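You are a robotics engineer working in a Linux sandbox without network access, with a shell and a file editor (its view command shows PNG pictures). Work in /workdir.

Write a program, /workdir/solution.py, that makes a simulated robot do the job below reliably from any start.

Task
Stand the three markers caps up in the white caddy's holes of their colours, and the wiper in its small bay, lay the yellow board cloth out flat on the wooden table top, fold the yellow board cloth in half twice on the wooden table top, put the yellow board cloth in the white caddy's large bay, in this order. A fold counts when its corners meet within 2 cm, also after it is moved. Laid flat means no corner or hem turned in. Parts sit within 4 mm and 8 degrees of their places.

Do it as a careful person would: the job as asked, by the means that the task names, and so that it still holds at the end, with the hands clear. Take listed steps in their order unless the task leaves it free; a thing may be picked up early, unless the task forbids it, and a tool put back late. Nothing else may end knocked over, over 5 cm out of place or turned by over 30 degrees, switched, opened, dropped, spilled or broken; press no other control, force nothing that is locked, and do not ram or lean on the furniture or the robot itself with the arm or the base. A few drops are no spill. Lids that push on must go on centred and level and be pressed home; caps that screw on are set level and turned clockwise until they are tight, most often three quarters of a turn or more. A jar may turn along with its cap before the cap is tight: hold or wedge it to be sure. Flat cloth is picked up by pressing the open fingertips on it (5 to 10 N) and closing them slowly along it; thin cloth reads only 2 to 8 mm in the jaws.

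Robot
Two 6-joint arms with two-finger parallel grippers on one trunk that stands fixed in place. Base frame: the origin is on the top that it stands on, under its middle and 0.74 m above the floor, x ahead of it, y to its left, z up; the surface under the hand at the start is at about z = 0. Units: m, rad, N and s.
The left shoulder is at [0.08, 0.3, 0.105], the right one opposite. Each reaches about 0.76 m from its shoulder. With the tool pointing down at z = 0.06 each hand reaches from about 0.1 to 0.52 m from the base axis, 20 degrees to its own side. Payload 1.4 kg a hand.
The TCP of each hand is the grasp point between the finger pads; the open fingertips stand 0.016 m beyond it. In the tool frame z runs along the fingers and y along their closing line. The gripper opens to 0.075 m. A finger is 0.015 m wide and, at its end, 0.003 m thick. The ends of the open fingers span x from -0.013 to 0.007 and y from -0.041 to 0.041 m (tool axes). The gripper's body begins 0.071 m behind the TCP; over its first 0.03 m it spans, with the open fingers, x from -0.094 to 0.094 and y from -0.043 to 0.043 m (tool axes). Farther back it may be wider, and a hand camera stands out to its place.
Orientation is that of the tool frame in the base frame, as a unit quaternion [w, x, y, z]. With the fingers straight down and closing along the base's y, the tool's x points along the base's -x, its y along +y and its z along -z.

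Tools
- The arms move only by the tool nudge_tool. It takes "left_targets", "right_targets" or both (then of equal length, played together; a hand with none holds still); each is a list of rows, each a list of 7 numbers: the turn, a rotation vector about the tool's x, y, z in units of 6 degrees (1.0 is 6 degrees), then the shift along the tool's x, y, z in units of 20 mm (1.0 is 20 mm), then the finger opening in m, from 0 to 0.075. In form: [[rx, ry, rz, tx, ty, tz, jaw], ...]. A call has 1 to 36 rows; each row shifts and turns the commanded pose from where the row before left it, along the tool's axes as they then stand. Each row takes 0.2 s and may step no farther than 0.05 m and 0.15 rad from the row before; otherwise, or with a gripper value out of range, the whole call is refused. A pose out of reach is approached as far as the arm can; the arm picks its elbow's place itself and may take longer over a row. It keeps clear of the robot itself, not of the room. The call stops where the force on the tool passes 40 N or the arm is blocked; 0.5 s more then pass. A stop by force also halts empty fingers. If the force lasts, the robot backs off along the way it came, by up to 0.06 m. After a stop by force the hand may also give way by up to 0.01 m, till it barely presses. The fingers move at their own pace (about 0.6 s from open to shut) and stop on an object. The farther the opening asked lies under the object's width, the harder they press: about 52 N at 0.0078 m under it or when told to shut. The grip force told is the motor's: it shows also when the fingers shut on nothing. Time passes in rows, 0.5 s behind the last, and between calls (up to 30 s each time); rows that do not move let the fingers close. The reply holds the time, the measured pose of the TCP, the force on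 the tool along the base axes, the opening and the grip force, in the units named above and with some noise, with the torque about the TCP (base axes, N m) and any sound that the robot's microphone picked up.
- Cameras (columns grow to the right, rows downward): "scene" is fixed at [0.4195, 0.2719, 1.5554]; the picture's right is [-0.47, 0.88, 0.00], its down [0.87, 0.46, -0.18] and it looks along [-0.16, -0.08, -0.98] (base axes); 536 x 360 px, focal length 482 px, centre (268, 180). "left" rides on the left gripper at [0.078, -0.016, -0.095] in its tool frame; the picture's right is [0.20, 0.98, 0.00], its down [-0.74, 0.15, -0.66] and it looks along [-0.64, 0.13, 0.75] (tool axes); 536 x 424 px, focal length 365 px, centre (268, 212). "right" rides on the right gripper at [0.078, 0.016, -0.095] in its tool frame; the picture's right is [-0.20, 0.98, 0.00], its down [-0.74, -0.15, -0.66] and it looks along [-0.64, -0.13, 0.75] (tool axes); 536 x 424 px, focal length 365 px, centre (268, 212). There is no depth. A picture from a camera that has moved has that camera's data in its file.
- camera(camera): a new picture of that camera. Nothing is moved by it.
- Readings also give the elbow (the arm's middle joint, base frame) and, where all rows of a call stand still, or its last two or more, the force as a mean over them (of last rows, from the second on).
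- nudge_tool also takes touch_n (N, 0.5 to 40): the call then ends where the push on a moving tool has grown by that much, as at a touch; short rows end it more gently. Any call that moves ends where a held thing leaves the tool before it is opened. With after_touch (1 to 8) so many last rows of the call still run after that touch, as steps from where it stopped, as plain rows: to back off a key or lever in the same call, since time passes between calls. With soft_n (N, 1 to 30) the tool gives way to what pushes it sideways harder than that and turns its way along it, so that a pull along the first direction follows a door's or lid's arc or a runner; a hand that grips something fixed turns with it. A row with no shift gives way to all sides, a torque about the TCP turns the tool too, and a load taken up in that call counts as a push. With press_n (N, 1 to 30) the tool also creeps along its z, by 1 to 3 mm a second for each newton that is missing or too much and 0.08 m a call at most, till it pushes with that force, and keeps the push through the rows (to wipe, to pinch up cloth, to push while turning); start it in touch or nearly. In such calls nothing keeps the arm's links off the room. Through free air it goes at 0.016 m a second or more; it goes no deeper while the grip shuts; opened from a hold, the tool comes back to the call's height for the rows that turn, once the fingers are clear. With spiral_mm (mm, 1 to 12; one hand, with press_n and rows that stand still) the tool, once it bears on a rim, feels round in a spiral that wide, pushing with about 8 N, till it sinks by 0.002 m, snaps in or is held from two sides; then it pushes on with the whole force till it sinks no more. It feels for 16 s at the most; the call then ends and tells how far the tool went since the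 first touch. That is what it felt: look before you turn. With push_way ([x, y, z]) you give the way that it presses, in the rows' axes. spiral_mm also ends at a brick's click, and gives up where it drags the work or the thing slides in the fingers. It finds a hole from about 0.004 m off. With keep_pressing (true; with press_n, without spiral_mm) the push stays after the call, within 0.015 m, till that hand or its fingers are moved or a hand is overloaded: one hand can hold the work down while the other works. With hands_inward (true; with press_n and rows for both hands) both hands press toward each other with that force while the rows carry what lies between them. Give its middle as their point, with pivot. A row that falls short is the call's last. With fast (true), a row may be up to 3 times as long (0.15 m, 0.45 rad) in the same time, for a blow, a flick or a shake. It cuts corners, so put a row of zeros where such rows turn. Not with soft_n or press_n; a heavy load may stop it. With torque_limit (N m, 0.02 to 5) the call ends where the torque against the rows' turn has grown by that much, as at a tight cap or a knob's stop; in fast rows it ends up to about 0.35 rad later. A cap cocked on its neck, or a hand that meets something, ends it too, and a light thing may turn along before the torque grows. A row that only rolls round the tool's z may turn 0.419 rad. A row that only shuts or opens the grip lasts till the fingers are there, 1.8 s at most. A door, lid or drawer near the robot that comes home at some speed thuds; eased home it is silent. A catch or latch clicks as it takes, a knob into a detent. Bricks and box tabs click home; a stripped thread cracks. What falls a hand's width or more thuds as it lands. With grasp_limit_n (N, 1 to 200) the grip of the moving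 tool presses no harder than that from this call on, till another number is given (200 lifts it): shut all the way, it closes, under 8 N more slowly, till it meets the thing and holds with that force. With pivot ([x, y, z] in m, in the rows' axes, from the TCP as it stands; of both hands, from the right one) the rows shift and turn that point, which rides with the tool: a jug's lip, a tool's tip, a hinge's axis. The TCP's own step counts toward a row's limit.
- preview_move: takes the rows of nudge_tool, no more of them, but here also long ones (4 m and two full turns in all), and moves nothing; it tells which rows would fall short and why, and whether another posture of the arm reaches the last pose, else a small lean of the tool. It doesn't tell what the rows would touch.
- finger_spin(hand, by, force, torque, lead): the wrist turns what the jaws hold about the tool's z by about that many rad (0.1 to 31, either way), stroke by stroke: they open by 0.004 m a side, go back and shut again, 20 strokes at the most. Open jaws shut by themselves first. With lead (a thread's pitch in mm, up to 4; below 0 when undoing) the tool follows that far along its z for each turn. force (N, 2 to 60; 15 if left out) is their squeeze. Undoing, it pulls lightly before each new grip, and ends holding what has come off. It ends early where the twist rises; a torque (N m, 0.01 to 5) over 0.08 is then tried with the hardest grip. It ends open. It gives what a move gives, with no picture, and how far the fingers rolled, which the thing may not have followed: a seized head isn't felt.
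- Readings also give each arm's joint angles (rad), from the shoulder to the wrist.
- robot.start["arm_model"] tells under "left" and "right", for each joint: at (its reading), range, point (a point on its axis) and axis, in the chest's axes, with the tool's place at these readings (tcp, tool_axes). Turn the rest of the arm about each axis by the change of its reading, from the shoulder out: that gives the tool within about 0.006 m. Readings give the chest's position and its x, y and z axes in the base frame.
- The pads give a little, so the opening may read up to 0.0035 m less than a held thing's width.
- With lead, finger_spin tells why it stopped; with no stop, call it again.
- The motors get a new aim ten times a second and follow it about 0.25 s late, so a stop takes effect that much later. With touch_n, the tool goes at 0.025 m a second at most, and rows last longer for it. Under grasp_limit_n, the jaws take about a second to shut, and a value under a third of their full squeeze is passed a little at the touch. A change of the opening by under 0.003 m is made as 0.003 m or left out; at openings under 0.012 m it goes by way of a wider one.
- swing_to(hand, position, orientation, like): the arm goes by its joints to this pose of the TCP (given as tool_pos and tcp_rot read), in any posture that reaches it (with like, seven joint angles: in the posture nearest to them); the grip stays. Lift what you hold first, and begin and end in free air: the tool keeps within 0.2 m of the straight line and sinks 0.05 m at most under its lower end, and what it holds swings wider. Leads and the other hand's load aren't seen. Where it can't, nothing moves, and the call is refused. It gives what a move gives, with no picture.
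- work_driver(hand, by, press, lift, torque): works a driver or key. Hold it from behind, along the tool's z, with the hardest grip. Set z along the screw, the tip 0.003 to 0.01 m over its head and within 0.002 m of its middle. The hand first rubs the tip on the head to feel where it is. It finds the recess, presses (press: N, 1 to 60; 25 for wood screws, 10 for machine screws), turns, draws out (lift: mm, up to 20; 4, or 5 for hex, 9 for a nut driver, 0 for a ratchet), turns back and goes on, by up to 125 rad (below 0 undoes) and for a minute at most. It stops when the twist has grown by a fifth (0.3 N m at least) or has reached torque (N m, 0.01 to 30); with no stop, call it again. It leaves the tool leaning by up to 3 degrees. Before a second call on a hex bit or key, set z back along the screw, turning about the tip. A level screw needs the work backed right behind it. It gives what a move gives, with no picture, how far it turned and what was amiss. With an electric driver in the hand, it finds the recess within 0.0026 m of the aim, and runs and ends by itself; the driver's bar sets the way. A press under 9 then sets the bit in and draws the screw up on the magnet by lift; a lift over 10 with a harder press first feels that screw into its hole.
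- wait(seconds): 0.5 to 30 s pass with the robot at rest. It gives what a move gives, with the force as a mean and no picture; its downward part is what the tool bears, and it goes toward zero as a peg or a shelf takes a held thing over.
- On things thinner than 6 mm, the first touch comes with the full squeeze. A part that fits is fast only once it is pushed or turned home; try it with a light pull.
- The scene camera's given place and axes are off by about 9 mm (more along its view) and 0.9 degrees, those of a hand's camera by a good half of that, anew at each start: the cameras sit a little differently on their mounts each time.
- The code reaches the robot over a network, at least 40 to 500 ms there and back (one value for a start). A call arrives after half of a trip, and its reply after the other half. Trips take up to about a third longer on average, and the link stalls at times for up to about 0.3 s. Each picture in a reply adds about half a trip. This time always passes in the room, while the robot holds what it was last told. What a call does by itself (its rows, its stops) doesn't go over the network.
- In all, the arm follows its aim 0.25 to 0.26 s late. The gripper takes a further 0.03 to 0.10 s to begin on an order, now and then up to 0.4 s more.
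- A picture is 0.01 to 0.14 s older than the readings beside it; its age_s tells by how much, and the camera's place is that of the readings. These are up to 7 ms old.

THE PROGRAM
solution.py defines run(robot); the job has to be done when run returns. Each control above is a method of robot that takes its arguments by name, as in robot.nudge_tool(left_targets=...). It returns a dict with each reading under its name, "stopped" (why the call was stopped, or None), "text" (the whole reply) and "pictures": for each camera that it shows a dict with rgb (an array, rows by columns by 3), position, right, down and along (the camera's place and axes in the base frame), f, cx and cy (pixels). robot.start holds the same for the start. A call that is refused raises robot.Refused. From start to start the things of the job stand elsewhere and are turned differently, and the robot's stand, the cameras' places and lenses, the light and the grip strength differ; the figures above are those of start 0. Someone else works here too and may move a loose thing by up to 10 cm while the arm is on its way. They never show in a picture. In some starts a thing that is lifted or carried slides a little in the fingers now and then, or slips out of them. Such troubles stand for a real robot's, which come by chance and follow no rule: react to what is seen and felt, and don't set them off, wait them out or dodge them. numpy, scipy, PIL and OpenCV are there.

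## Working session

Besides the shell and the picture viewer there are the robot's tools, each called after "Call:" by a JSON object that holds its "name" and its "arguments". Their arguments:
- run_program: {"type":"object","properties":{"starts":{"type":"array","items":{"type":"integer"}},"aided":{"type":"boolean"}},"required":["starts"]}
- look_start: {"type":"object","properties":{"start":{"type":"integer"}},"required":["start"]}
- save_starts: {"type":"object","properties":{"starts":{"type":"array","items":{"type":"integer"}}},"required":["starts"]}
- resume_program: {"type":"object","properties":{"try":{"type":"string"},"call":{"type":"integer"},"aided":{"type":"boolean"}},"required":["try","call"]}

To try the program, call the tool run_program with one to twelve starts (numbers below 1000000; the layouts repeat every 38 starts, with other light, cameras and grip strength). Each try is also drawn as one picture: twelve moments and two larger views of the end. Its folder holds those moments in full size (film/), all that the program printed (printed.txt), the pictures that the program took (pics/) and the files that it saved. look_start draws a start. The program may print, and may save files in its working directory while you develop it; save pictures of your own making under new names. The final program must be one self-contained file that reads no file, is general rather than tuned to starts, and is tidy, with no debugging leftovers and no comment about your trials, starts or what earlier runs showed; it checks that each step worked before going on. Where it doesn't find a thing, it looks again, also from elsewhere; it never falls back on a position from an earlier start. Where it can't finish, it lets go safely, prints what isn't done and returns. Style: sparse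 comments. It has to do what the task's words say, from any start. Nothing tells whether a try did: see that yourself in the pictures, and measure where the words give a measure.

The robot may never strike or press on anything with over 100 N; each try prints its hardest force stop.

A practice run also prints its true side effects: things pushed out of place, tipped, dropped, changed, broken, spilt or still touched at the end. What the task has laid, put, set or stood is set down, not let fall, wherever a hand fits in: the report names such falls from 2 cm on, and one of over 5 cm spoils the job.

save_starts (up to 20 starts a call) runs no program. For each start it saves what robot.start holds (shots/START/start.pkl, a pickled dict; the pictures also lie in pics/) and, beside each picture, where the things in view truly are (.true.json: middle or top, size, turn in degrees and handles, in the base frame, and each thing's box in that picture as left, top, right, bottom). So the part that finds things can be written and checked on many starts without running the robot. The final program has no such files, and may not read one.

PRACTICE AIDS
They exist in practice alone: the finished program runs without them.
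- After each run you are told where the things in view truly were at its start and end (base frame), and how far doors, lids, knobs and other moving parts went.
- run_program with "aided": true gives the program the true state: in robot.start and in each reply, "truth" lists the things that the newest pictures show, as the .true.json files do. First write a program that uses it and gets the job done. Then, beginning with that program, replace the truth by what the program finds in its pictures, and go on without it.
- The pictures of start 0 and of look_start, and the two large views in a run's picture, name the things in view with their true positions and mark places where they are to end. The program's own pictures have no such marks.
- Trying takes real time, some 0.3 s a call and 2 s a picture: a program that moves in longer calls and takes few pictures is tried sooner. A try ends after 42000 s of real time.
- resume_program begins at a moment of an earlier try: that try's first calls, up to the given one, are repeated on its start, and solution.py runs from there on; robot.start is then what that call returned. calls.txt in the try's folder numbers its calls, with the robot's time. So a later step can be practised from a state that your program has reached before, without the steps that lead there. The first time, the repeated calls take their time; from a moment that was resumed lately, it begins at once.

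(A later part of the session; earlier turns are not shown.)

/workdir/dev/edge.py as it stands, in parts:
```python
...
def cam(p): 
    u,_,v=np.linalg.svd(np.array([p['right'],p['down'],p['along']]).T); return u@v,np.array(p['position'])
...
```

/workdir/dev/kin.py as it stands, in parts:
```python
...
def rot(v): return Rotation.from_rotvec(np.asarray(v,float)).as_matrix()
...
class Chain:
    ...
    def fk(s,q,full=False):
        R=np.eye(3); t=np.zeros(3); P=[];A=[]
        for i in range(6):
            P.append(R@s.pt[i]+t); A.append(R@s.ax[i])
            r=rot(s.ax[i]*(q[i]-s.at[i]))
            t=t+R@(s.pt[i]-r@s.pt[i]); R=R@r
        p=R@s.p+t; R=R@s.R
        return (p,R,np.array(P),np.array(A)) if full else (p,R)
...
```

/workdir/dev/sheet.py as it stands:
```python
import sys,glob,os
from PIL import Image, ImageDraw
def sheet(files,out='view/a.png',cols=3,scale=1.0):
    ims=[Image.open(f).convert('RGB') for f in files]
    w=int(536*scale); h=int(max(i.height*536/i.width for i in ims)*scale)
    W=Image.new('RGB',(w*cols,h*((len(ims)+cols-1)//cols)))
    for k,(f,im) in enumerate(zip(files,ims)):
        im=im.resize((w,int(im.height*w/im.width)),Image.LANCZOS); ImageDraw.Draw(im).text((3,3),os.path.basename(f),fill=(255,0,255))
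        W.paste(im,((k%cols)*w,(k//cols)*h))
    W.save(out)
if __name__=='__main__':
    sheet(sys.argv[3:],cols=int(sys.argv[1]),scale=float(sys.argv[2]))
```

```bash
cd /workdir; cat > dev/geo3.py <<'E'
import sys; sys.path.insert(0,'dev')
from edge import *
g,V=pickle.load(open('dev/poses2.pkl','rb'))
S=(1,3,4)
D={s:pickle.load(open(f'runs/005_start{s}/log.pkl','rb')) for s in S}
for s in S:
    d=D[s]['start']; L=Chain(d['arm_model']['left'],np.array(d['chest position'])); log=D[s]['log']
    def grav(q):
        p,R,P,A=L.fk(q,True)
        coms=[(P[1]+P[2])/2,(P[2]+P[3])/2,P[3],P[4],p+R@[-0.02,0,-0.1]]; ms=[1.2,1.0,0.4,0.4,0.7]; first=[1,2,2,3,5]
        return np.array([sum(A[j]@np.cross(c-P[j],[0,0,-9.8*m]) for c,m,f in zip(coms,ms,first) if f>=j) for j in range(6)])
    def pred(x,e,mode):
        q=np.delete(e['r']['left_joint angles'],2); p0,R0=L.fk(q); t=grav(q)
        dq=x[:6].copy()
        if mode>=1: dq+=x[12:18]*t
        if mode>=2: dq+=x[18:24]*np.tanh(t/0.05)
        p,R=L.fk(q+dq); Rc,tc=cam(e['pic'])
        return R@rot(x[6:9])@R0.T@Rc, p+R@(R0.T@(tc-p0)+x[9:12])
    for mode in (0,1,2):
        def res(x):
            o=[x/np.r_[[.03]*6,[.007]*3,[.004]*3,[.01]*6,[.01]*6]]
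            for (ss,k),(R,t) in V.items():
                if ss==s:
                    Rp,tp=pred(x,log[k],mode); o+=[Rotation.from_matrix(R@Rp.T).as_rotvec()/0.002,(t-tp)/0.0007]
            return np.concatenate(o)
        r=least_squares(res,np.zeros(24)); x=r.x; e=r.fun[24:].reshape(-1,6)*np.r_[[np.degrees(.002)]*3,[.7]*3]
        print(s,mode,'rms',e.std(0).round(2),np.degrees(x[:9]).round(1),(x[9:12]*1e3).round(1),np.degrees(x[12:]).round(2))
        if mode==0 and s==1: print(e.round(1))
E
time python3 dev/geo3.py
```

```text
1 0 rms [0.33 1.4  0.41 6.75 2.12 5.75] [ 1.1  1.3  0.9  1.  -1.   3.6  0.4  0.6 -0.2] [ 2.9 -1.4  0.2] [0. 0. 0. 0. 0. 0. 0. 0. 0. 0. 0. 0.]
[[  0.1  -0.2  -0.1  -0.5   0.4   1.2]
 [ -0.   -0.2  -0.2   1.1   0.2   1.6]
 [ -0.4  -0.2   0.    0.2   1.8   0.5]
 [  0.7   0.3  -0.1   0.1   0.2   0.9]
 [  0.5   0.8  -0.1   2.4  -0.2  -0.2]
 [  0.5   0.9  -0.1   2.4   1.4   0.5]
 [ -0.3   1.   -0.    4.   -2.    0.5]
 [  0.1  -0.2  -0.   -0.5   0.6   0.9]
 [  0.4  -4.6   0.9 -17.9  -5.1 -18.9]
 [  0.2   0.3   0.6   8.5  -0.3   3.5]
 [  0.5  -0.8   1.1   0.9  -2.5  -3.4]
 [  0.1   1.5   0.7  15.1   1.6   7.4]
 [  0.1  -0.2   0.   -0.7   0.2   1. ]
 [ -0.4   0.7   0.1  -1.    4.3   4.7]]
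1 1 rms [0.42 1.31 0.37 6.59 2.35 5.42] [ 1.2  3.1 -0.3  1.4 -0.7  3.5  0.6 -0.1 -0.2] [ 2.1 -1.3  1.7] [ 0.   -0.22  0.24 -1.78 -2.83  0.    0.    0.    0.    0.    0.    0.  ]
1 2 rms [0.42 1.29 0.33 6.59 2.4  5.24] [ 1.2  3.8  0.2  0.2 -0.7  3.7  0.5  1.1 -0.2] [ 4.3 -0.8 -1.3] [ 0.   -0.35  0.14 -0.65 -3.46 -0.01 -0.    0.42  0.03  0.64  1.38 -0.16]
3 0 rms [0.23 0.28 0.21 1.   1.23 1.31] [-0.3  0.   0.6 -0.9  0.6  0.9 -0.4 -0.1  0.1] [-0.3 -3.  -2.8] [0. 0. 0. 0. 0. 0. 0. 0. 0. 0. 0. 0.]
3 1 rms [0.18 0.21 0.22 0.95 1.2  1.16] [-0.4  1.   2.9 -1.1  0.6  0.6 -0.4  0.1  0.1] [ 0.1 -3.3 -2.5] [-0.   -0.12 -0.48  1.99  0.66 -0.02  0.    0.    0.    0.    0.    0.  ]
3 2 rms [0.2  0.16 0.25 0.94 1.21 1.04] [-0.5  0.6  2.4 -0.8  0.5  0.6 -0.4 -0.3  0.1] [-0.5 -3.4 -1.5] [-0.   -0.09 -0.45  1.54  0.9  -0.01 -0.    0.07  0.27 -0.13 -0.46 -0.17]
4 0 rms [0.23 0.13 0.21 1.84 0.91 1.78] [-0.2  1.2 -1.   1.4 -1.7  3.   0.2 -0.3 -0.4] [-0.4  3.5  0.9] [0. 0. 0. 0. 0. 0. 0. 0. 0. 0. 0. 0.]
4 1 rms [0.2  0.09 0.15 1.43 1.01 1.58] [-0.3  2.1  2.2  1.3 -1.8  2.9  0.2 -0.  -0.3] [0.2 3.4 1.2] [ 0.   -0.12 -0.68  1.68  0.97 -0.02  0.    0.    0.    0.    0.    0.  ]
4 2 rms [0.2  0.09 0.15 1.42 1.01 1.58] [-0.3  1.9  2.   1.2 -1.8  2.9  0.2 -0.1 -0.3] [0.1 3.4 1.3] [ 0.   -0.12 -0.68  1.52  1.07 -0.01  0.    0.21  0.22  0.13 -0.06 -0.25]
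real	0m19.521s
user	0m19.522s
sys	0m0.123s
```

```bash
cd /workdir
mkdir -p dev/src; cat > dev/build.sh <<'E'
#!/bin/bash
cd /workdir
cat dev/src/*.py > dev/lib.py
if [ -n "$1" ]; then cat dev/lib.py "${@/#/dev/}" > solution.py; else cp dev/lib.py solution.py; fi
python3 -m py_compile solution.py
E
chmod +x dev/build.sh
cat > dev/src/a_base.py <<'E'
"""Tidies markers, a wiper and a board cloth into a caddy with a two-armed robot."""
import cv2
import numpy as np
from scipy import ndimage
from scipy.optimize import least_squares
from scipy.spatial.transform import Rotation

UP = np.array([0.0, 0.0, 1.0])
DOWN = np.diag([-1.0, 1.0, -1.0])
JOINTS = [0, 1, 3, 4, 5, 6]
JAW_OPEN = 0.075
TIP = 0.016
rad = np.radians


class Failed(Exception):
    """A step could not be done."""


def rot(vector):
    return cv2.Rodrigues(np.array(vector, float))[0]


def rotvec(matrix):
    return Rotation.from_matrix(matrix).as_rotvec()


def nearest_rotation(matrix):
    u, _, v = np.linalg.svd(matrix)
    return u @ v


def unit(vector):
    return np.asarray(vector, float) / (np.linalg.norm(vector) + 1e-12)


def distance(a, b):
    return float(np.linalg.norm(np.subtract(a, b)))


def wrap(angle, period=2 * np.pi):
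    return (angle + period / 2) % period - period / 2


def bearing(vector):
    return float(np.arctan2(vector[1], vector[0]))


def heading(angle):
    return np.array([np.cos(angle), np.sin(angle), 0.0])


def at_height(point, z):
    return np.array([point[0], point[1], z], float)


def frame(position, axes):
    pose = np.eye(4)
    pose[:3, :3], pose[:3, 3] = axes, position
    return pose


def flat_frame(x, y, yaw, z=0.0):
    return frame([x, y, z], rot(yaw * UP))


def twist(vector):
    return frame(vector[3:6], rot(vector[:3]))


def inverse(pose):
    return frame(-pose[:3, :3].T @ pose[:3, 3], pose[:3, :3].T)


def apply(pose, points):
    return np.asarray(points, float) @ pose[:3, :3].T + pose[:3, 3]


def shifted(pose, shift):
    return frame(pose[:3, 3] + shift, pose[:3, :3])


def blend(a, b, share):
    turn = rotvec(a[:3, :3].T @ b[:3, :3])
    return frame(a[:3, 3] + share * (b[:3, 3] - a[:3, 3]), a[:3, :3] @ rot(share * turn))


def pointing(position, yaw, lean=0.0):
    """Tool pose with the fingers down, leaning forward along yaw; the jaws close across yaw."""
    return frame(position, rot(yaw * UP) @ rot([0, -lean, 0]) @ DOWN)


class Camera:
    def __init__(self, pose, picture):
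        self.pose, self.f = pose, picture["f"]
        self.centre = np.array([picture["cx"], picture["cy"]]) - 0.5
        self.position = pose[:3, 3]

    def project(self, points):
        local = (np.asarray(points, float) - self.position) @ self.pose[:3, :3]
        return local[..., :2] / np.maximum(local[..., 2:], 1e-3) * self.f + self.centre

    def on_plane(self, pixels, z):
        flat = (np.asarray(pixels, float) - self.centre) / self.f
        rays = np.concatenate([flat, np.ones_like(flat[..., :1])], -1) @ self.pose[:3, :3].T
        return self.position + rays * (z - self.position[2]) / np.minimum(rays[..., 2:], -1e-3)


def given_pose(picture):
    axes = np.array([picture["right"], picture["down"], picture["along"]]).T
    return frame(picture["position"], nearest_rotation(axes))


class Arm:
    """Kinematics of one arm. Its joint offsets and camera mount are calibrated while it works."""

    def __init__(self, side, start):
        model, chest = start["arm_model"][side], np.array(start["chest position"])
        self.side = side
        self.at = np.array(model["at"])[JOINTS]
        self.limits = np.array(model["range"])[JOINTS]
        self.points = np.array(model["point"])[JOINTS] + chest
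        self.axes = np.array([unit(a) for a in np.array(model["axis"])[JOINTS]])
        self.home = frame(model["tcp"] + chest, nearest_rotation(np.array(model["tool_axes"]).T))
        self.base = at_height(self.points[0], 0.0)
        self.offsets = np.zeros(6)
        self.jaw = start[side + "_width"]
        self.read(start)
        self.given_mount = inverse(self.read_pose) @ given_pose(start["pictures"][side])
        self.mount = self.given_mount

    def read(self, reply):
        w, x, y, z = reply[self.side + "_tcp_rot"]
        self.read_pose = frame(reply[self.side + "_tool_pos"], Rotation.from_quat([x, y, z, w]).as_matrix())
        self.joints = np.array(reply[self.side + "_joint angles"])[JOINTS]
        self.width = reply[self.side + "_width"]
        self.force = np.array(reply.get(self.side + "_mean force", reply[self.side + "_wrist_force"]))

    def links(self, joints):
        pose, points, axes = np.eye(4), [], []
        for point, axis, angle in zip(self.points, self.axes, joints - self.at):
            points.append(apply(pose, point))
            axes.append(pose[:3, :3] @ axis)
            turn = rot(axis * angle)
            pose = pose @ frame(point - turn @ point, turn)
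        return pose @ self.home, np.array(points), np.array(axes)

    def forward(self, joints):
        return self.links(joints)[0]

    def correction(self, joints, offsets=None):
        offsets = self.offsets if offsets is None else offsets
        return self.forward(joints + offsets) @ inverse(self.forward(joints))

    @property
    def pose(self):
        return self.correction(self.joints) @ self.read_pose

    @property
    def position(self):
        return self.pose[:3, 3]

    def solve(self, goal, seed=None, margin=0.02):
        """Joint readings that put the true tool at the goal, or None."""
        if seed is None:
            toward = bearing(goal[:3, 3] - self.base) * self.axes[0, 2]
            seed = [toward, 0.5, 1.4, 1.2, 1.57, 0.0]
        joints = np.array(seed, float)
        for _ in range(40):
            pose, points, axes = self.links(joints + self.offsets)
            error = np.r_[goal[:3, 3] - pose[:3, 3], 0.3 * rotvec(goal[:3, :3] @ pose[:3, :3].T)]
            if np.linalg.norm(error) < 1e-4:
                return joints
            jacobian = np.c_[np.cross(axes, pose[:3, 3] - points), 0.3 * axes].T
            step = np.linalg.solve(jacobian.T @ jacobian + 2e-5 * np.eye(6), jacobian.T @ error)
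            step *= min(1.0, 0.5 / np.abs(step).max())
            joints = np.clip(joints + step, self.limits[:, 0] + margin, self.limits[:, 1] - margin)
        return None
E
cat > dev/src/b_motion.py <<'E'


class Body:
    """Moves the arms through true poses and keeps their readings."""

    def __init__(self, robot):
        self.robot = robot
        self.left, self.right = Arm("left", robot.start), Arm("right", robot.start)
        self.reply = robot.start

    def call(self, tool, **arguments):
        reply = getattr(self.robot, tool)(**arguments)
        if "clock" in reply:
            self.reply = reply
            self.left.read(reply)
            self.right.read(reply)
        return reply

    def picture(self, name):
        return self.call("camera", camera=name)["pictures"][name]

    def play(self, paths, **options):
        """Runs paths of read poses, one row a pose. Returns why it stopped early, or None."""
        rows = {}
        for arm, path in paths.items():
            steps = [inverse(a) @ b for a, b in zip([arm.read_pose] + path, path)]
            rows[arm.side + "_targets"] = [
                [*map(float, rotvec(s[:3, :3]) / rad(6)), *map(float, s[:3, 3] / 0.02), float(arm.jaw)] for s in steps]
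        for first in range(0, len(next(iter(rows.values()))), 36):
            stopped = self.call("nudge_tool", **{k: v[first:first + 36] for k, v in rows.items()}, **options)["stopped"]
            if stopped:
                return stopped
        return None

    def pace(self, curves, speed, spin=0.6):
        """Cuts curves (equal lists of read poses, one for each arm) into rows that start and end softly."""
        cost = np.zeros(len(next(iter(curves.values()))) - 1)
        for curve in curves.values():
            cost = np.maximum(cost, [max(distance(a[:3, 3], b[:3, 3]) / speed,
                                         np.linalg.norm(rotvec(a[:3, :3].T @ b[:3, :3])) / spin, 1e-6)
                                     for a, b in zip(curve, curve[1:])])
        times = np.r_[0, np.cumsum(cost)]
        count = int(np.ceil(times[-1] / 0.2))
        weights = np.ones(count + 1 if count > 1 else 1)
        weights[[0, -1]] = 0.5
        marks = np.interp(np.cumsum(weights) / weights.sum() * times[-1], times, np.arange(len(times)))
        indices = np.minimum(marks.astype(int), len(cost) - 1)
        return {arm: [blend(curve[i], curve[i + 1], m - i) for i, m in zip(indices, marks)]
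                for arm, curve in curves.items()}

    def trace(self, arm, poses):
        """The read poses that take the true tool from where it is through the given poses."""
        joints, curve = arm.joints, [arm.read_pose]
        for pose in poses:
            solved = arm.solve(pose, joints, margin=-0.03)
            if solved is None:
                raise Failed(f"the {arm.side} hand cannot reach {np.round(pose[:3, 3], 2)}")
            joints = solved
            curve.append(arm.forward(joints))
        return curve

    def glide(self, routes, speed=0.15, **options):
        """Straight lines through the true poses of each arm's route."""
        curves = {}
        for arm, route in routes.items():
            legs = zip([arm.pose] + route, route)
            count = 4 if len(route) < 4 else 1
            curves[arm] = self.trace(arm, [blend(a, b, (k + 1) / count) for a, b in legs for k in range(count)])
        return self.play(self.pace(curves, speed), **options)

    def go(self, arm, *route, speed=0.15, **options):
        return self.glide({arm: list(route)}, speed, **options)

    def swing(self, goals, speed=0.22):
        """Straight in joint space to each arm's joint readings."""
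        curves = {arm: [arm.read_pose] + [arm.forward(arm.joints + (goal - arm.joints) * s)
                                          for s in np.linspace(0, 1, 13)[1:]] for arm, goal in goals.items()}
        return self.play(self.pace(curves, speed, 0.68))

    def settle(self, arm, goal, tolerance=0.001, tries=3):
        for _ in range(tries):
            error = inverse(arm.pose) @ goal
            if np.linalg.norm(error[:3, 3]) < tolerance and np.linalg.norm(rotvec(error[:3, :3])) < 12 * tolerance:
                break
            self.go(arm, goal)

    def grip(self, jaws, rows=1, **options):
        for arm, jaw in jaws.items():
            arm.jaw = jaw
        return self.play({arm: [arm.read_pose] * rows for arm in jaws}, **options)
E
cat > dev/exp_grasp.py <<'E'


import pickle
def run(robot):
    b=Body(robot); L=b.left; R=b.right; log={}
    L.offsets=rad([-0.3,0,0.6,-0.9,0.6,0.9])
    T={t['name']:t for t in robot.start['truth']}
    def shot(tag,arm=L):
        p=b.picture(arm.side); log[tag]=dict(pic=p,r=b.reply,pose=arm.pose,q=arm.joints); print(tag,arm.position.round(4),arm.width,arm.force,b.reply['stopped'],b.reply['clock'])
    b.swing({L:L.solve(pointing([0.30,0.64,0.08],0.3)),R:R.solve(pointing([0.22,0.03,0.1],1.2))})
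    for j in (0.075,0.06,0.045,0.03,0.018,0.0):
        b.grip({L:j,R:j}); shot(f'jaw{j}'); shot(f'rjaw{j}',R)
    b.swing({R:R.at})
    m=T['red board marker']; c=np.array(m['centre']); yaw=rad(m['yaw']-90); a=rad(20)
    g=c-heading(yaw)*0.03; g[2]=0.018
    L.jaw=0.045
    b.go(L,shifted(L.pose,[0,0,0.05]))
    b.swing({L:L.solve(pointing(g+UP*0.08,yaw,a))}); shot('above')
    b.go(L,pointing(g+UP*0.02,yaw,a)); b.settle(L,pointing(g+UP*0.02,yaw,a)); shot('near')
    print(b.go(L,pointing(g-UP*0.015,yaw,a),speed=0.03,touch_n=6)); shot('touch'); print(b.reply['text'][-300:])
    b.go(L,pointing(at_height(g,L.position[2]+0.003),yaw,a)); shot('pre')
    b.grip({L:0.0}); shot('closed'); held=inverse(L.pose)@frame(c,np.eye(3))
    b.go(L,shifted(L.pose,UP*0.15)); shot('lifted')
    P=pointing([0.303-0.1314,0.605,0.19],rad(8+180),-(np.pi/2-a))
    q=L.solve(P,[-1.7,.5,1.5,1,.4,1.3]); print(q)
    q0=L.joints; print([L.forward(q0+(q-q0)*s)[:3,3].round(2).tolist() for s in np.linspace(0,1,6)])
    print(b.swing({L:q})); b.settle(L,P); shot('over'); b.picture('scene')
    P=shifted(P,-UP*0.035); b.go(L,P); b.settle(L,P); shot('over2')
    print(b.go(L,shifted(P,-UP*0.07),speed=0.03,touch_n=5)); shot('in')
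    b.grip({L:0.04}); shot('open')
    b.go(L,L.pose@frame([0,0,-0.05],np.eye(3))); shot('back')
    b.go(L,shifted(L.pose,UP*0.08))
    w=T['orange board wiper']; c=np.array(w['centre']); yaw=wrap(rad(w['yaw']),np.pi); L.jaw=0.065
    b.swing({L:L.solve(pointing(at_height(c,0.25),yaw,0.6))})
    b.swing({L:L.solve(pointing(at_height(c,0.1),yaw,0.1))}); shot('wabove')
    P=pointing(at_height(c,0.034),yaw); b.go(L,P); b.settle(L,P); shot('wnear'); b.grip({L:0.0}); shot('wclosed')
    b.go(L,shifted(P,UP*0.05)); b.go(L,pointing([0.26,0.665,0.08],np.pi/2)); shot('wover')
    P=pointing([0.303-0.0737,0.665,0.055],np.pi/2); b.go(L,P); b.settle(L,P); shot('wover2')
    print(b.go(L,shifted(P,-UP*0.03),speed=0.03,touch_n=5)); shot('win'); b.grip({L:0.055}); shot('wopen')
    b.go(L,shifted(L.pose,UP*0.05)); shot('wup'); b.picture('scene')
    pickle.dump(log,open('log.pkl','wb'))
E
dev/build.sh exp_grasp.py
```

```text
(no output)
```

Call:
{"name": "run_program", "arguments": {"starts": [3], "aided": true}}

```text
start 3: the program crashed; ended at 22 s after 20 calls; force stops 0; side effects: none; picture: runs/006_start3/film.png
truly, at the start (base frame, m): red board marker middle [0.311, 0.286, 0.01], turned 88.0 degrees; green board marker middle [0.401, 0.379, 0.01], turned 79.0 degrees; blue board marker middle [0.386, 0.459, 0.01], turned 90.0 degrees; orange board wiper middle [0.406, 0.526, 0.015], turned -180.0 degrees; yellow board cloth middle [0.189, 0.436, 0.018], its own corners [[0.189, 0.353, 0.001], [0.083, 0.466, 0.002], [0.147, 0.486, 0.019], [0.291, 0.414, 0.001]], 29% lying open; wooden table top top [0.151, 0.035, 0.0], turned 90.0 degrees; white caddy's large bay top [0.36, 0.665, 0.005], turned 90.0 degrees; white caddy middle [0.303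, 0.665, 0.025], turned 90.0 degrees; blue t-shirt middle [0.267, -0.162, 0.025], its own corners (two of the hem, then the upper outer ends) [[0.353, -0.161, 0.002], [0.269, -0.129, 0.014], [0.29, -0.261, 0.001], [0.283, -0.088, 0.001]], the middle of its top edge [0.201, -0.249, 0.003], 19% lying open; folded blue t-shirt middle [0.315, -0.532, 0.031], turned 91.0 degrees; folded blue t-shirt middle [0.307, -0.537, 0.01], turned 89.0 degrees
truly, at the end (base frame, m): red board marker middle [0.311, 0.286, 0.01], turned 88.0 degrees; green board marker middle [0.401, 0.379, 0.01], turned 79.0 degrees; blue board marker middle [0.386, 0.459, 0.01], turned 90.0 degrees; orange board wiper middle [0.406, 0.526, 0.015], turned -180.0 degrees; yellow board cloth middle [0.189, 0.436, 0.018], its own corners [[0.189, 0.353, 0.001], [0.083, 0.466, 0.002], [0.147, 0.486, 0.019], [0.291, 0.414, 0.001]], 29% lying open; wooden table top top [0.151, 0.035, 0.0], turned 90.0 degrees; white caddy's large bay top [0.36, 0.665, 0.005], turned 90.0 degrees; white caddy middle [0.303, 0.665, 0.025], turned 90.0 degrees; blue t-shirt middle [0.267, -0.162, 0.025], its own corners (two of the hem, then the upper outer ends) [[0.353, -0.161, 0.002], [0.269, -0.129, 0.014], [0.29, -0.261, 0.001], [0.283, -0.088, 0.001]], the middle of its top edge [0.201, -0.249, 0.003], 19% lying open; folded blue t-shirt middle [0.315, -0.532, 0.031], turned 91.0 degrees; folded blue t-shirt middle [0.307, -0.537, 0.01], turned 89.0 degrees
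jaw0.075 [0.2983 0.642  0.0804] 0.075 [-1.73 -2.19 -1.1 ] None 3.9
rjaw0.075 [0.2222 0.0273 0.103 ] 0.075 [-0.51 -0.9   0.24] None 3.9
jaw0.06 [0.2989 0.6417 0.0799] 0.06 [-1.31 -1.64 -0.56] None 6.5
rjaw0.06 [0.2224 0.0279 0.1028] 0.06 [0.43 1.32 0.89] None 6.5
jaw0.045 [0.2991 0.6418 0.08  ] 0.045 [-0.16  0.06 -0.06] None 9.2
rjaw0.045 [0.2224 0.0281 0.1015] 0.045 [-0.33 -0.75 -0.35] None 9.2
jaw0.03 [0.2992 0.6417 0.08  ] 0.03 [-0.28 -0.22  0.17] None 11.8
rjaw0.03 [0.2226 0.0281 0.1013] 0.03 [0.69 1.2  0.61] None 11.8
jaw0.018 [0.2993 0.6417 0.08  ] 0.018 [-0.54 -0.05  0.3 ] None 14.5
rjaw0.018 [0.2226 0.028  0.1013] 0.018 [-0.21 -0.46 -0.36] None 14.5
jaw0.0 [0.2993 0.6417 0.0799] 0.0 [-0.79 -0.33 -0.13] None 17.3
rjaw0.0 [0.2227 0.0279 0.1013] 0.0 [-0.11  0.09 -0.06] None 17.3
Traceback (most recent call last):
  File "solution.py", line 285, in run
    b.go(L,shifted(L.pose,[0,0,0.05]))
    ~~~~^^^^^^^^^^^^^^^^^^^^^^^^^^^^^^
  File "solution.py", line 250, in go
    return self.glide({arm: list(route)}, speed, **options)
           ~~~~~~~~~~^^^^^^^^^^^^^^^^^^^^^^^^^^^^^^^^^^^^^^
  File "solution.py", line 246, in glide
    curves[arm] = self.trace(arm, [blend(a, b, (k + 1) / count) for a, b in legs for k in range(count)])
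                  ~~~~~~~~~~^^^^^^^^^^^^^^^^^^^^^^^^^^^^^^^^^^^^^^^^^^^^^^^^^^^^^^^^^^^^^^^^^^^^^^^^^^^^
  File "solution.py", line 235, in trace
    raise Failed(f"the {arm.side} hand cannot reach {np.round(pose[:3, 3], 2)}")
<run_path>.Failed: the left hand cannot reach [0.3  0.64 0.12]
```

```bash
cd /workdir; cat >> dev/src/a_base.py <<'E'

    def within_reach(self, goal, margin=0.05):
        """The goal, leaning away from the arm's base (or back) by as little as it takes to reach it."""
        across = np.cross(unit(at_height(goal[:3, 3], 0.0) - self.base), UP)
        for lean in rad([0, 4, 8, 12, 16, 20, -8, 25, 30, -16, 36, 42, 50, 60, 70]):
            pose = frame(goal[:3, 3], rot(across * lean) @ goal[:3, :3])
            if self.solve(pose, margin=margin) is not None:
                return pose
        raise Failed(f"the {self.side} hand cannot reach {np.round(goal[:3, 3], 2)}")
E
sed -i 's/b.go(L,shifted(L.pose,\[0,0,0.05\]))/b.go(L,L.within_reach(shifted(L.pose,[0,0,0.05])))/; s/b.go(L,shifted(P,UP\*0.05)); b.go(L,pointing(\[0.26,0.665,0.08\],np.pi\/2))/b.go(L,shifted(P,UP*0.04)); b.go(L,pointing([0.26,0.665,0.08],np.pi\/2))/' dev/exp_grasp.py
dev/build.sh exp_grasp.py; cat > dev/t2.py <<'E'
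import sys,pickle; sys.path.insert(0,'dev')
from lib import *
L=Arm('left',pickle.load(open('shots/0/start.pkl','rb')))
for yaw in (0,90):
  print('roll',yaw,'  r:',*[f'{r:7.2f}' for r in np.arange(0.1,0.62,0.05)])
  for z in (0.016,0.05,0.1,0.15,0.2,0.25,0.3,0.35,0.4,0.45):
    o=[]
    for r in np.arange(0.1,0.62,0.05):
        ok=[l for l in range(-60,100,5) if L.solve(frame([0.06+r,0.3,z],rot([0,-rad(l),0])@rot(UP*rad(yaw))@DOWN)) is not None]
        o.append(f'{ok[0]:3d}:{ok[-1]:<3d}' if ok else '   -   ')
    print(f'z {z:5.3f}    ',*o)
E
python3 dev/t2.py
```

```text
roll 0   r:    0.10    0.15    0.20    0.25    0.30    0.35    0.40    0.45    0.50    0.55    0.60
z 0.016     -60:35  -55:50  -45:50  -35:55  -25:65  -20:75  -10:80    0:85   10:85   20:90   35:95 
z 0.050     -60:40  -45:50  -35:60  -30:65  -20:70  -15:80   -5:85    5:85   15:90   25:95   35:95 
z 0.100     -25:50  -25:55  -20:70  -15:75  -10:80   -5:90    0:90   10:95   20:95   30:95   40:95 
z 0.150       5:55   -5:65   -5:75   -5:85    0:90    5:95   10:95   15:95   25:95   35:95   45:95 
z 0.200      25:65   15:75   10:85   10:95   10:95   15:95   20:95   25:95   30:95   40:95   50:95 
z 0.250      40:75   30:80   25:95   20:95   20:95   25:95   25:95   30:95   40:95   50:95   60:95 
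z 0.300      50:85   40:95   35:95   35:95   30:95   35:95   35:95   40:95   50:95   55:95   65:95 
z 0.350      60:95   50:95   45:95   45:95   40:95   45:95   45:95   50:95   60:95   65:95   75:95 
z 0.400      70:95   60:95   55:95   55:95   50:95   55:95   55:95   60:95   70:95   75:95   85:95 
z 0.450      75:95   70:95   65:95   65:95   65:95   65:95   70:95   75:95   80:95   85:95   95:95 
roll 90   r:    0.10    0.15    0.20    0.25    0.30    0.35    0.40    0.45    0.50    0.55    0.60
z 0.016     -60:95  -50:95  -40:40  -35:45  -30:55  -20:70  -15:75   -5:75    0:80   10:90   25:95 
z 0.050     -45:95  -40:95  -35:50  -30:55  -20:60  -15:75  -10:80   -5:80    5:85   15:90   25:95 
z 0.100     -10:95  -20:90  -20:65  -15:65  -15:70  -10:85   -5:85    0:90   10:90   20:95   30:95 
z 0.150        -      0:60   -5:75   -5:75    0:80    0:90    5:90   10:95   15:95   25:95   35:95 
z 0.200        -     20:55   10:80   10:90   10:90   10:95   15:95   15:95   25:95   30:95   40:95 
z 0.250        -     35:50   25:90   20:95   20:95   20:95   20:95   25:95   30:95   40:95   50:95 
z 0.300        -       -     35:95   30:95   30:95   30:95   30:95   35:95   40:95   45:95   55:95 
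z 0.350        -       -     45:95   40:95   40:95   35:95   40:95   40:95   50:95   55:95   65:95 
z 0.400        -       -     55:95   50:95   45:95   45:95   50:95   50:95   60:95   65:95   75:95 
z 0.450        -       -     65:95   60:95   55:95   55:95   60:95   65:95   70:95   75:95   85:95 
```

Call:
{"name": "run_program", "arguments": {"starts": [3], "aided": true}}

```text
start 3: the program crashed; ended at 66 s after 53 calls; force stops 0; side effects: none; picture: runs/007_start3/film.png
truly, at the start (base frame, m): red board marker middle [0.311, 0.286, 0.01], turned 88.0 degrees; green board marker middle [0.401, 0.379, 0.01], turned 79.0 degrees; blue board marker middle [0.386, 0.459, 0.01], turned 90.0 degrees; orange board wiper middle [0.406, 0.526, 0.015], turned -180.0 degrees; yellow board cloth middle [0.189, 0.436, 0.018], its own corners [[0.189, 0.353, 0.001], [0.083, 0.466, 0.002], [0.147, 0.486, 0.019], [0.291, 0.414, 0.001]], 29% lying open; wooden table top top [0.151, 0.035, 0.0], turned 90.0 degrees; white caddy's large bay top [0.36, 0.665, 0.005], turned 90.0 degrees; white caddy middle [0.303, 0.665, 0.025], turned 90.0 degrees; blue t-shirt middle [0.267, -0.162, 0.025], its own corners (two of the hem, then the upper outer ends) [[0.353, -0.161, 0.002], [0.269, -0.129, 0.014], [0.29, -0.261, 0.001], [0.283, -0.088, 0.001]], the middle of its top edge [0.201, -0.249, 0.003], 19% lying open; folded blue t-shirt middle [0.315, -0.532, 0.031], turned 91.0 degrees; folded blue t-shirt middle [0.307, -0.537, 0.01], turned 89.0 degrees
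truly, at the end (base frame, m): red board marker middle [0.305, 0.601, 0.028], turned 75.0 degrees; green board marker middle [0.401, 0.379, 0.01], turned 79.0 degrees; blue board marker middle [0.386, 0.459, 0.01], turned 90.0 degrees; orange board wiper middle [0.406, 0.526, 0.015], turned -180.0 degrees; yellow board cloth middle [0.189, 0.436, 0.018], its own corners [[0.189, 0.353, 0.001], [0.083, 0.466, 0.002], [0.147, 0.486, 0.019], [0.291, 0.414, 0.001]], 29% lying open; wooden table top top [0.151, 0.035, 0.0], turned 90.0 degrees; white caddy's large bay top [0.361, 0.665, 0.005], turned 90.0 degrees; blue t-shirt middle [0.267, -0.162, 0.025], its own corners (two of the hem, then the upper outer ends) [[0.353, -0.161, 0.002], [0.269, -0.129, 0.014], [0.29, -0.261, 0.001], [0.283, -0.088, 0.001]], the middle of its top edge [0.201, -0.249, 0.003], 19% lying open; white caddy middle [0.304, 0.665, 0.025], turned 90.0 degrees; folded blue t-shirt middle [0.315, -0.532, 0.031], turned 91.0 degrees; folded blue t-shirt middle [0.307, -0.537, 0.01], turned 89.0 degrees
 got
touch [0.2835 0.2872 0.0136] 0.0446 [-1.2 -0.8  0. ] stopped in row 7 (left hand): the force on the tool changed by as much as was asked; the commanded pose now lies on the row's line, as far along as the tool got 35.1
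about the tool's z of: [2.269, -2.269]
chest position: [-0.0, -0.0, 0.1049]
chest axes: [[1.0, 0.0, 0.0], [0.0, 1.0, 0.0], [0.0, 0.0, 1.0]]
stopped in row 7 (left hand): the force on the tool changed by as much as was asked; the commanded pose now lies on the row's line, as far along as the tool got
pre [0.2797 0.2879 0.0137] 0.0446 [ 1.   0.3 -0.9] None 36.9
closed [0.2802 0.2873 0.0152] 0.0182 [ 0.51  0.11 -0.52] None 39.0
lifted [0.2802 0.2876 0.1643] 0.0182 [-2.4  0.3 -2. ] None 42.0
[-1.76905937  0.16436559  1.98835756  1.16774844  0.34410225  1.37022173]
[[0.28, 0.29, 0.17], [0.29, 0.32, 0.15], [0.3, 0.36, 0.15], [0.3, 0.43, 0.16], [0.26, 0.52, 0.18], [0.17, 0.6, 0.19]]
None
over [0.1715 0.6049 0.1886] 0.0182 [ 1.5  0.1 -1.7] None 52.2
over2 [0.1716 0.6038 0.1553] 0.0182 [-2.4  3.3 -0.4] None 58.6
stopped in row 4 (left hand): the force on the tool changed by as much as was asked; the commanded pose now lies on the row's line, as far along as the tool got
in [0.1727 0.6027 0.1516] 0.0182 [ 1.3 -1.3 -1.4] stopped in row 4 (left hand): the force on the tool changed by as much as was asked; the commanded pose now lies on the row's line, as far along as the tool got 61.1
open [0.1721 0.6036 0.1533] 0.0402 [ 0.28 -0.87  0.1 ] None 63.1
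back [0.1282 0.5975 0.1696] 0.0402 [ 1.6 -1.3  0. ] None 65.4
Traceback (most recent call last):
  File "solution.py", line 309, in run
    b.go(L,shifted(L.pose,UP*0.08))
    ~~~~^^^^^^^^^^^^^^^^^^^^^^^^^^^
  File "solution.py", line 259, in go
    return self.glide({arm: list(route)}, speed, **options)
           ~~~~~~~~~~^^^^^^^^^^^^^^^^^^^^^^^^^^^^^^^^^^^^^^
  File "solution.py", line 255, in glide
    curves[arm] = self.trace(arm, [blend(a, b, (k + 1) / count) for a, b in legs for k in range(count)])
                  ~~~~~~~~~~^^^^^^^^^^^^^^^^^^^^^^^^^^^^^^^^^^^^^^^^^^^^^^^^^^^^^^^^^^^^^^^^^^^^^^^^^^^^
  File "solution.py", line 244, in trace
    raise Failed(f"the {arm.side} hand cannot reach {np.round(pose[:3, 3], 2)}")
<run_path>.Failed: the left hand cannot reach [0.13 0.6  0.21]
```

```bash
cd /workdir; P=runs/007_start3/pics; ls $P/*.png | xargs -n1 basename | tr '\n' ' '; python3 dev/sheet.py 3 0.9 $(ls $P/*_left.png | sed -n '6p;8,17p') $(ls $P/*_scene.png | sed -n 2p)
```

```text
000_left.png 000_right.png 000_scene.png 003_left.png 004_right.png 007_left.png 008_right.png 010_left.png 011_right.png 014_left.png 015_right.png 017_left.png 018_right.png 021_left.png 022_right.png 027_left.png 033_left.png 036_left.png 038_left.png 040_left.png 043_left.png 049_left.png 050_scene.png 056_left.png 058_left.png 060_left.png 063_left.png 
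```

View /workdir/view/a.png

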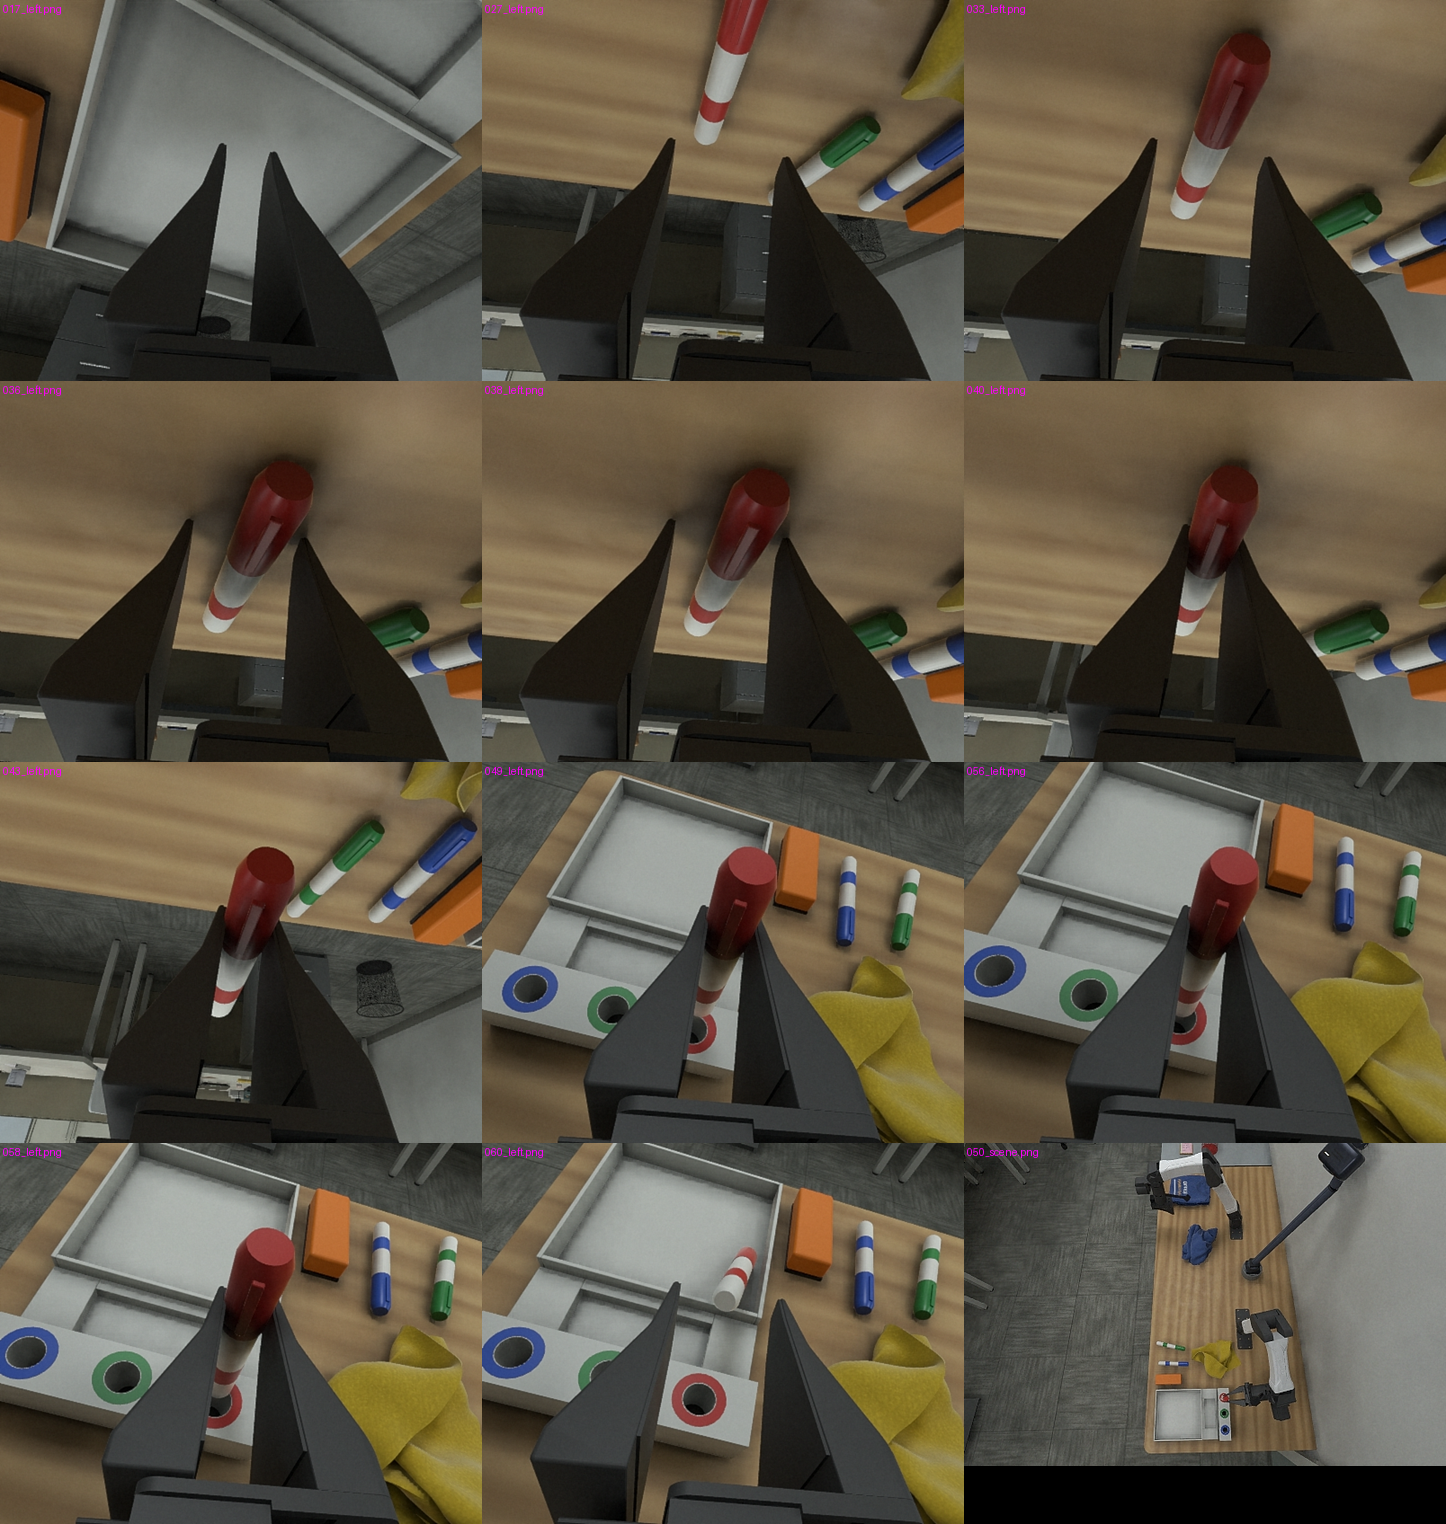

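```bash
cd /workdir; cat > dev/t3.py <<'E'
import sys,pickle; sys.path.insert(0,'dev')
from lib import *
from PIL import Image
g,V=pickle.load(open('dev/poses2.pkl','rb'))
L=pickle.load(open('runs/005_start3/log.pkl','rb'))['log']
ims=[]
for k in (8,9):
    R,t=V[3,k]; pic=L[k]['pic']; cam=Camera(frame(t,R),pic)
    xs,ys=np.meshgrid(0.386+(np.arange(720)-360)*0.00025,0.459+(np.arange(160)-80)*0.00025)
    u=cam.project(np.stack([xs,ys,np.full_like(xs,0.01)],-1)).astype(np.float32)
    im=cv2.remap(pic['rgb'],u[...,0],u[...,1],cv2.INTER_CUBIC); im=np.clip(im*1.4,0,255).astype(np.uint8); im[:8,::40]=255; im[:16,360]=0
    ims.append(im)
A=np.vstack(ims)
from PIL import Image
def crop(f,box,s): 
    im=Image.open(f).convert('RGB').crop(box); im=im.resize((im.width*s,im.height*s),Image.BICUBIC); return Image.fromarray(np.clip(np.array(im)*1.6,0,255).astype(np.uint8))
W=Image.new('RGB',(1440,900)); W.paste(Image.fromarray(A),(0,0))
W.paste(crop('runs/007_start3/pics/017_left.png',(210,145,330,235),6),(0,330))
W.paste(crop('runs/007_start3/pics/043_left.png',(200,80,360,300),4),(740,0))
W.save('view/a.png')
E
python3 dev/t3.py
```

```text
(no output)
```

View /workdir/view/a.png

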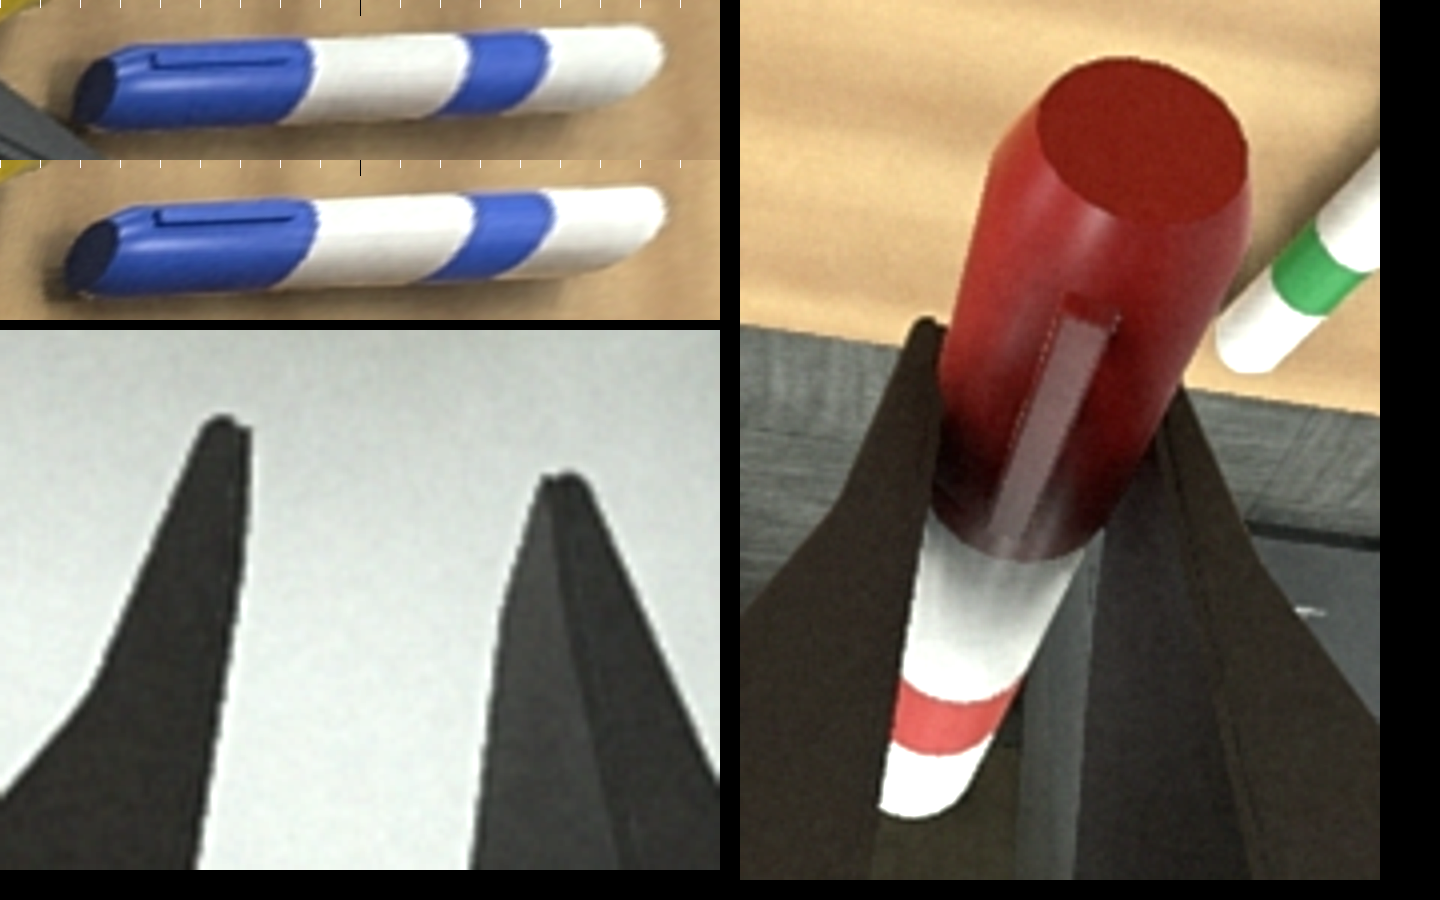

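```bash
cd /workdir; cat > dev/t4.py <<'E'
import sys,pickle; sys.path.insert(0,'dev')
from lib import *
np.set_printoptions(precision=2,suppress=True,linewidth=200)
g,V=pickle.load(open('dev/poses2.pkl','rb'))
pts=dict(white=[0.36,0.665,0.005],block=[0.172,0.635,0.05],red=[0.172+0.0146,0.605,0.05],green=[0.172+0.0146,0.665,0.05],blue=[0.172+0.0146,0.725,0.05],wood=[0.29,0.545,0],yel=[0.2,0.46,0.03])
for s in (1,3,4):
    L=pickle.load(open(f'runs/005_start{s}/log.pkl','rb'))['log']
    for k in (0,3,4,8,10,12):
        R,t=V[s,k]; pic=L[k]['pic']; cam=Camera(frame(t,R),pic); im=cv2.blur(pic['rgb'].astype(np.float32),(3,3)); o=[]
        for n,p in pts.items():
            u=cam.project(p).round().astype(int)
            if 0<=u[0]<536 and 0<=u[1]<424 and im[u[1],u[0]].max()>55:
                c=im[u[1],u[0]]; l=np.log(c+4); o.append(f'{n} {c[1]:.0f} {l[0]-l[1]:.2f} {l[2]-l[1]:.2f}')
        print(s,k,' | '.join(o), '| mean',pic['rgb'].mean().round())
E
python3 dev/t4.py
```

```text
1 0 white 158 -0.01 -0.03 | green 98 -0.70 -0.52 | wood 77 0.18 -0.30 | mean 82.0
1 3 white 128 -0.02 -0.03 | block 120 -0.02 -0.03 | red 30 1.12 -0.10 | green 78 -0.96 -0.66 | blue 47 -0.52 0.73 | wood 49 0.19 -0.35 | mean 72.0
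1 4 green 83 -0.82 -0.58 | blue 50 -0.48 0.68 | wood 64 0.19 -0.34 | yel 80 0.11 -0.80 | mean 72.0
1 8 white 131 -0.02 -0.04 | block 56 -0.01 -0.06 | red 112 -0.03 -0.04 | mean 68.0
1 10 white 149 -0.02 -0.03 | block 140 -0.02 -0.03 | red 143 0.00 -0.03 | green 143 -0.04 -0.04 | wood 69 0.19 -0.30 | yel 56 -0.05 -0.01 | mean 78.0
1 12 white 140 -0.03 -0.03 | block 133 -0.03 -0.03 | green 84 -0.73 -0.51 | blue 60 -0.31 0.60 | wood 55 -0.02 -0.01 | mean 69.0
3 0 white 162 -0.03 -0.02 | green 96 -0.68 -0.49 | blue 66 -0.44 0.66 | wood 101 0.17 -0.31 | mean 79.0
3 3 white 156 -0.04 -0.03 | block 141 -0.04 -0.03 | red 35 1.11 -0.09 | green 93 -0.98 -0.66 | blue 55 -0.55 0.73 | wood 83 0.18 -0.35 | mean 82.0
3 4 blue 48 -0.43 0.68 | wood 86 0.19 -0.34 | yel 83 0.13 -0.87 | mean 70.0
3 8 white 164 -0.03 -0.03 | block 152 -0.03 -0.02 | red 60 0.78 -0.02 | blue 74 -0.32 0.58 | wood 101 0.18 -0.29 | mean 84.0
3 10 white 170 -0.04 -0.03 | block 156 -0.03 -0.03 | red 54 0.89 -0.05 | green 112 -0.58 -0.41 | yel 60 -0.02 0.01 | mean 82.0
3 12 white 158 -0.03 -0.03 | green 99 -0.69 -0.49 | blue 77 -0.25 0.54 | wood 93 0.15 -0.25 | mean 73.0
4 0 white 201 -0.03 0.00 | green 116 -0.70 -0.50 | blue 75 -0.44 0.71 | wood 126 0.15 -0.28 | mean 101.0
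4 3 white 179 -0.03 -0.00 | block 154 -0.02 -0.00 | red 39 1.14 -0.05 | green 105 -0.93 -0.62 | blue 62 -0.54 0.75 | wood 92 0.18 -0.33 | mean 96.0
4 4 white 183 -0.03 -0.01 | blue 70 -0.45 0.69 | wood 108 0.19 -0.31 | yel 104 0.12 -0.82 | mean 94.0
4 8 white 201 -0.03 -0.01 | block 188 -0.03 -0.00 | red 77 0.76 -0.01 | green 54 0.03 -0.07 | blue 95 -0.29 0.57 | wood 122 0.17 -0.28 | mean 103.0
4 10 white 200 -0.03 0.00 | block 191 -0.02 0.00 | red 67 0.88 -0.01 | green 140 -0.58 -0.40 | blue 62 -0.02 -0.03 | yel 73 -0.03 0.01 | mean 103.0
4 12 white 185 -0.03 0.00 | block 176 -0.03 -0.01 | green 123 -0.69 -0.49 | blue 96 -0.25 0.53 | wood 71 -0.02 0.04 | mean 91.0
```

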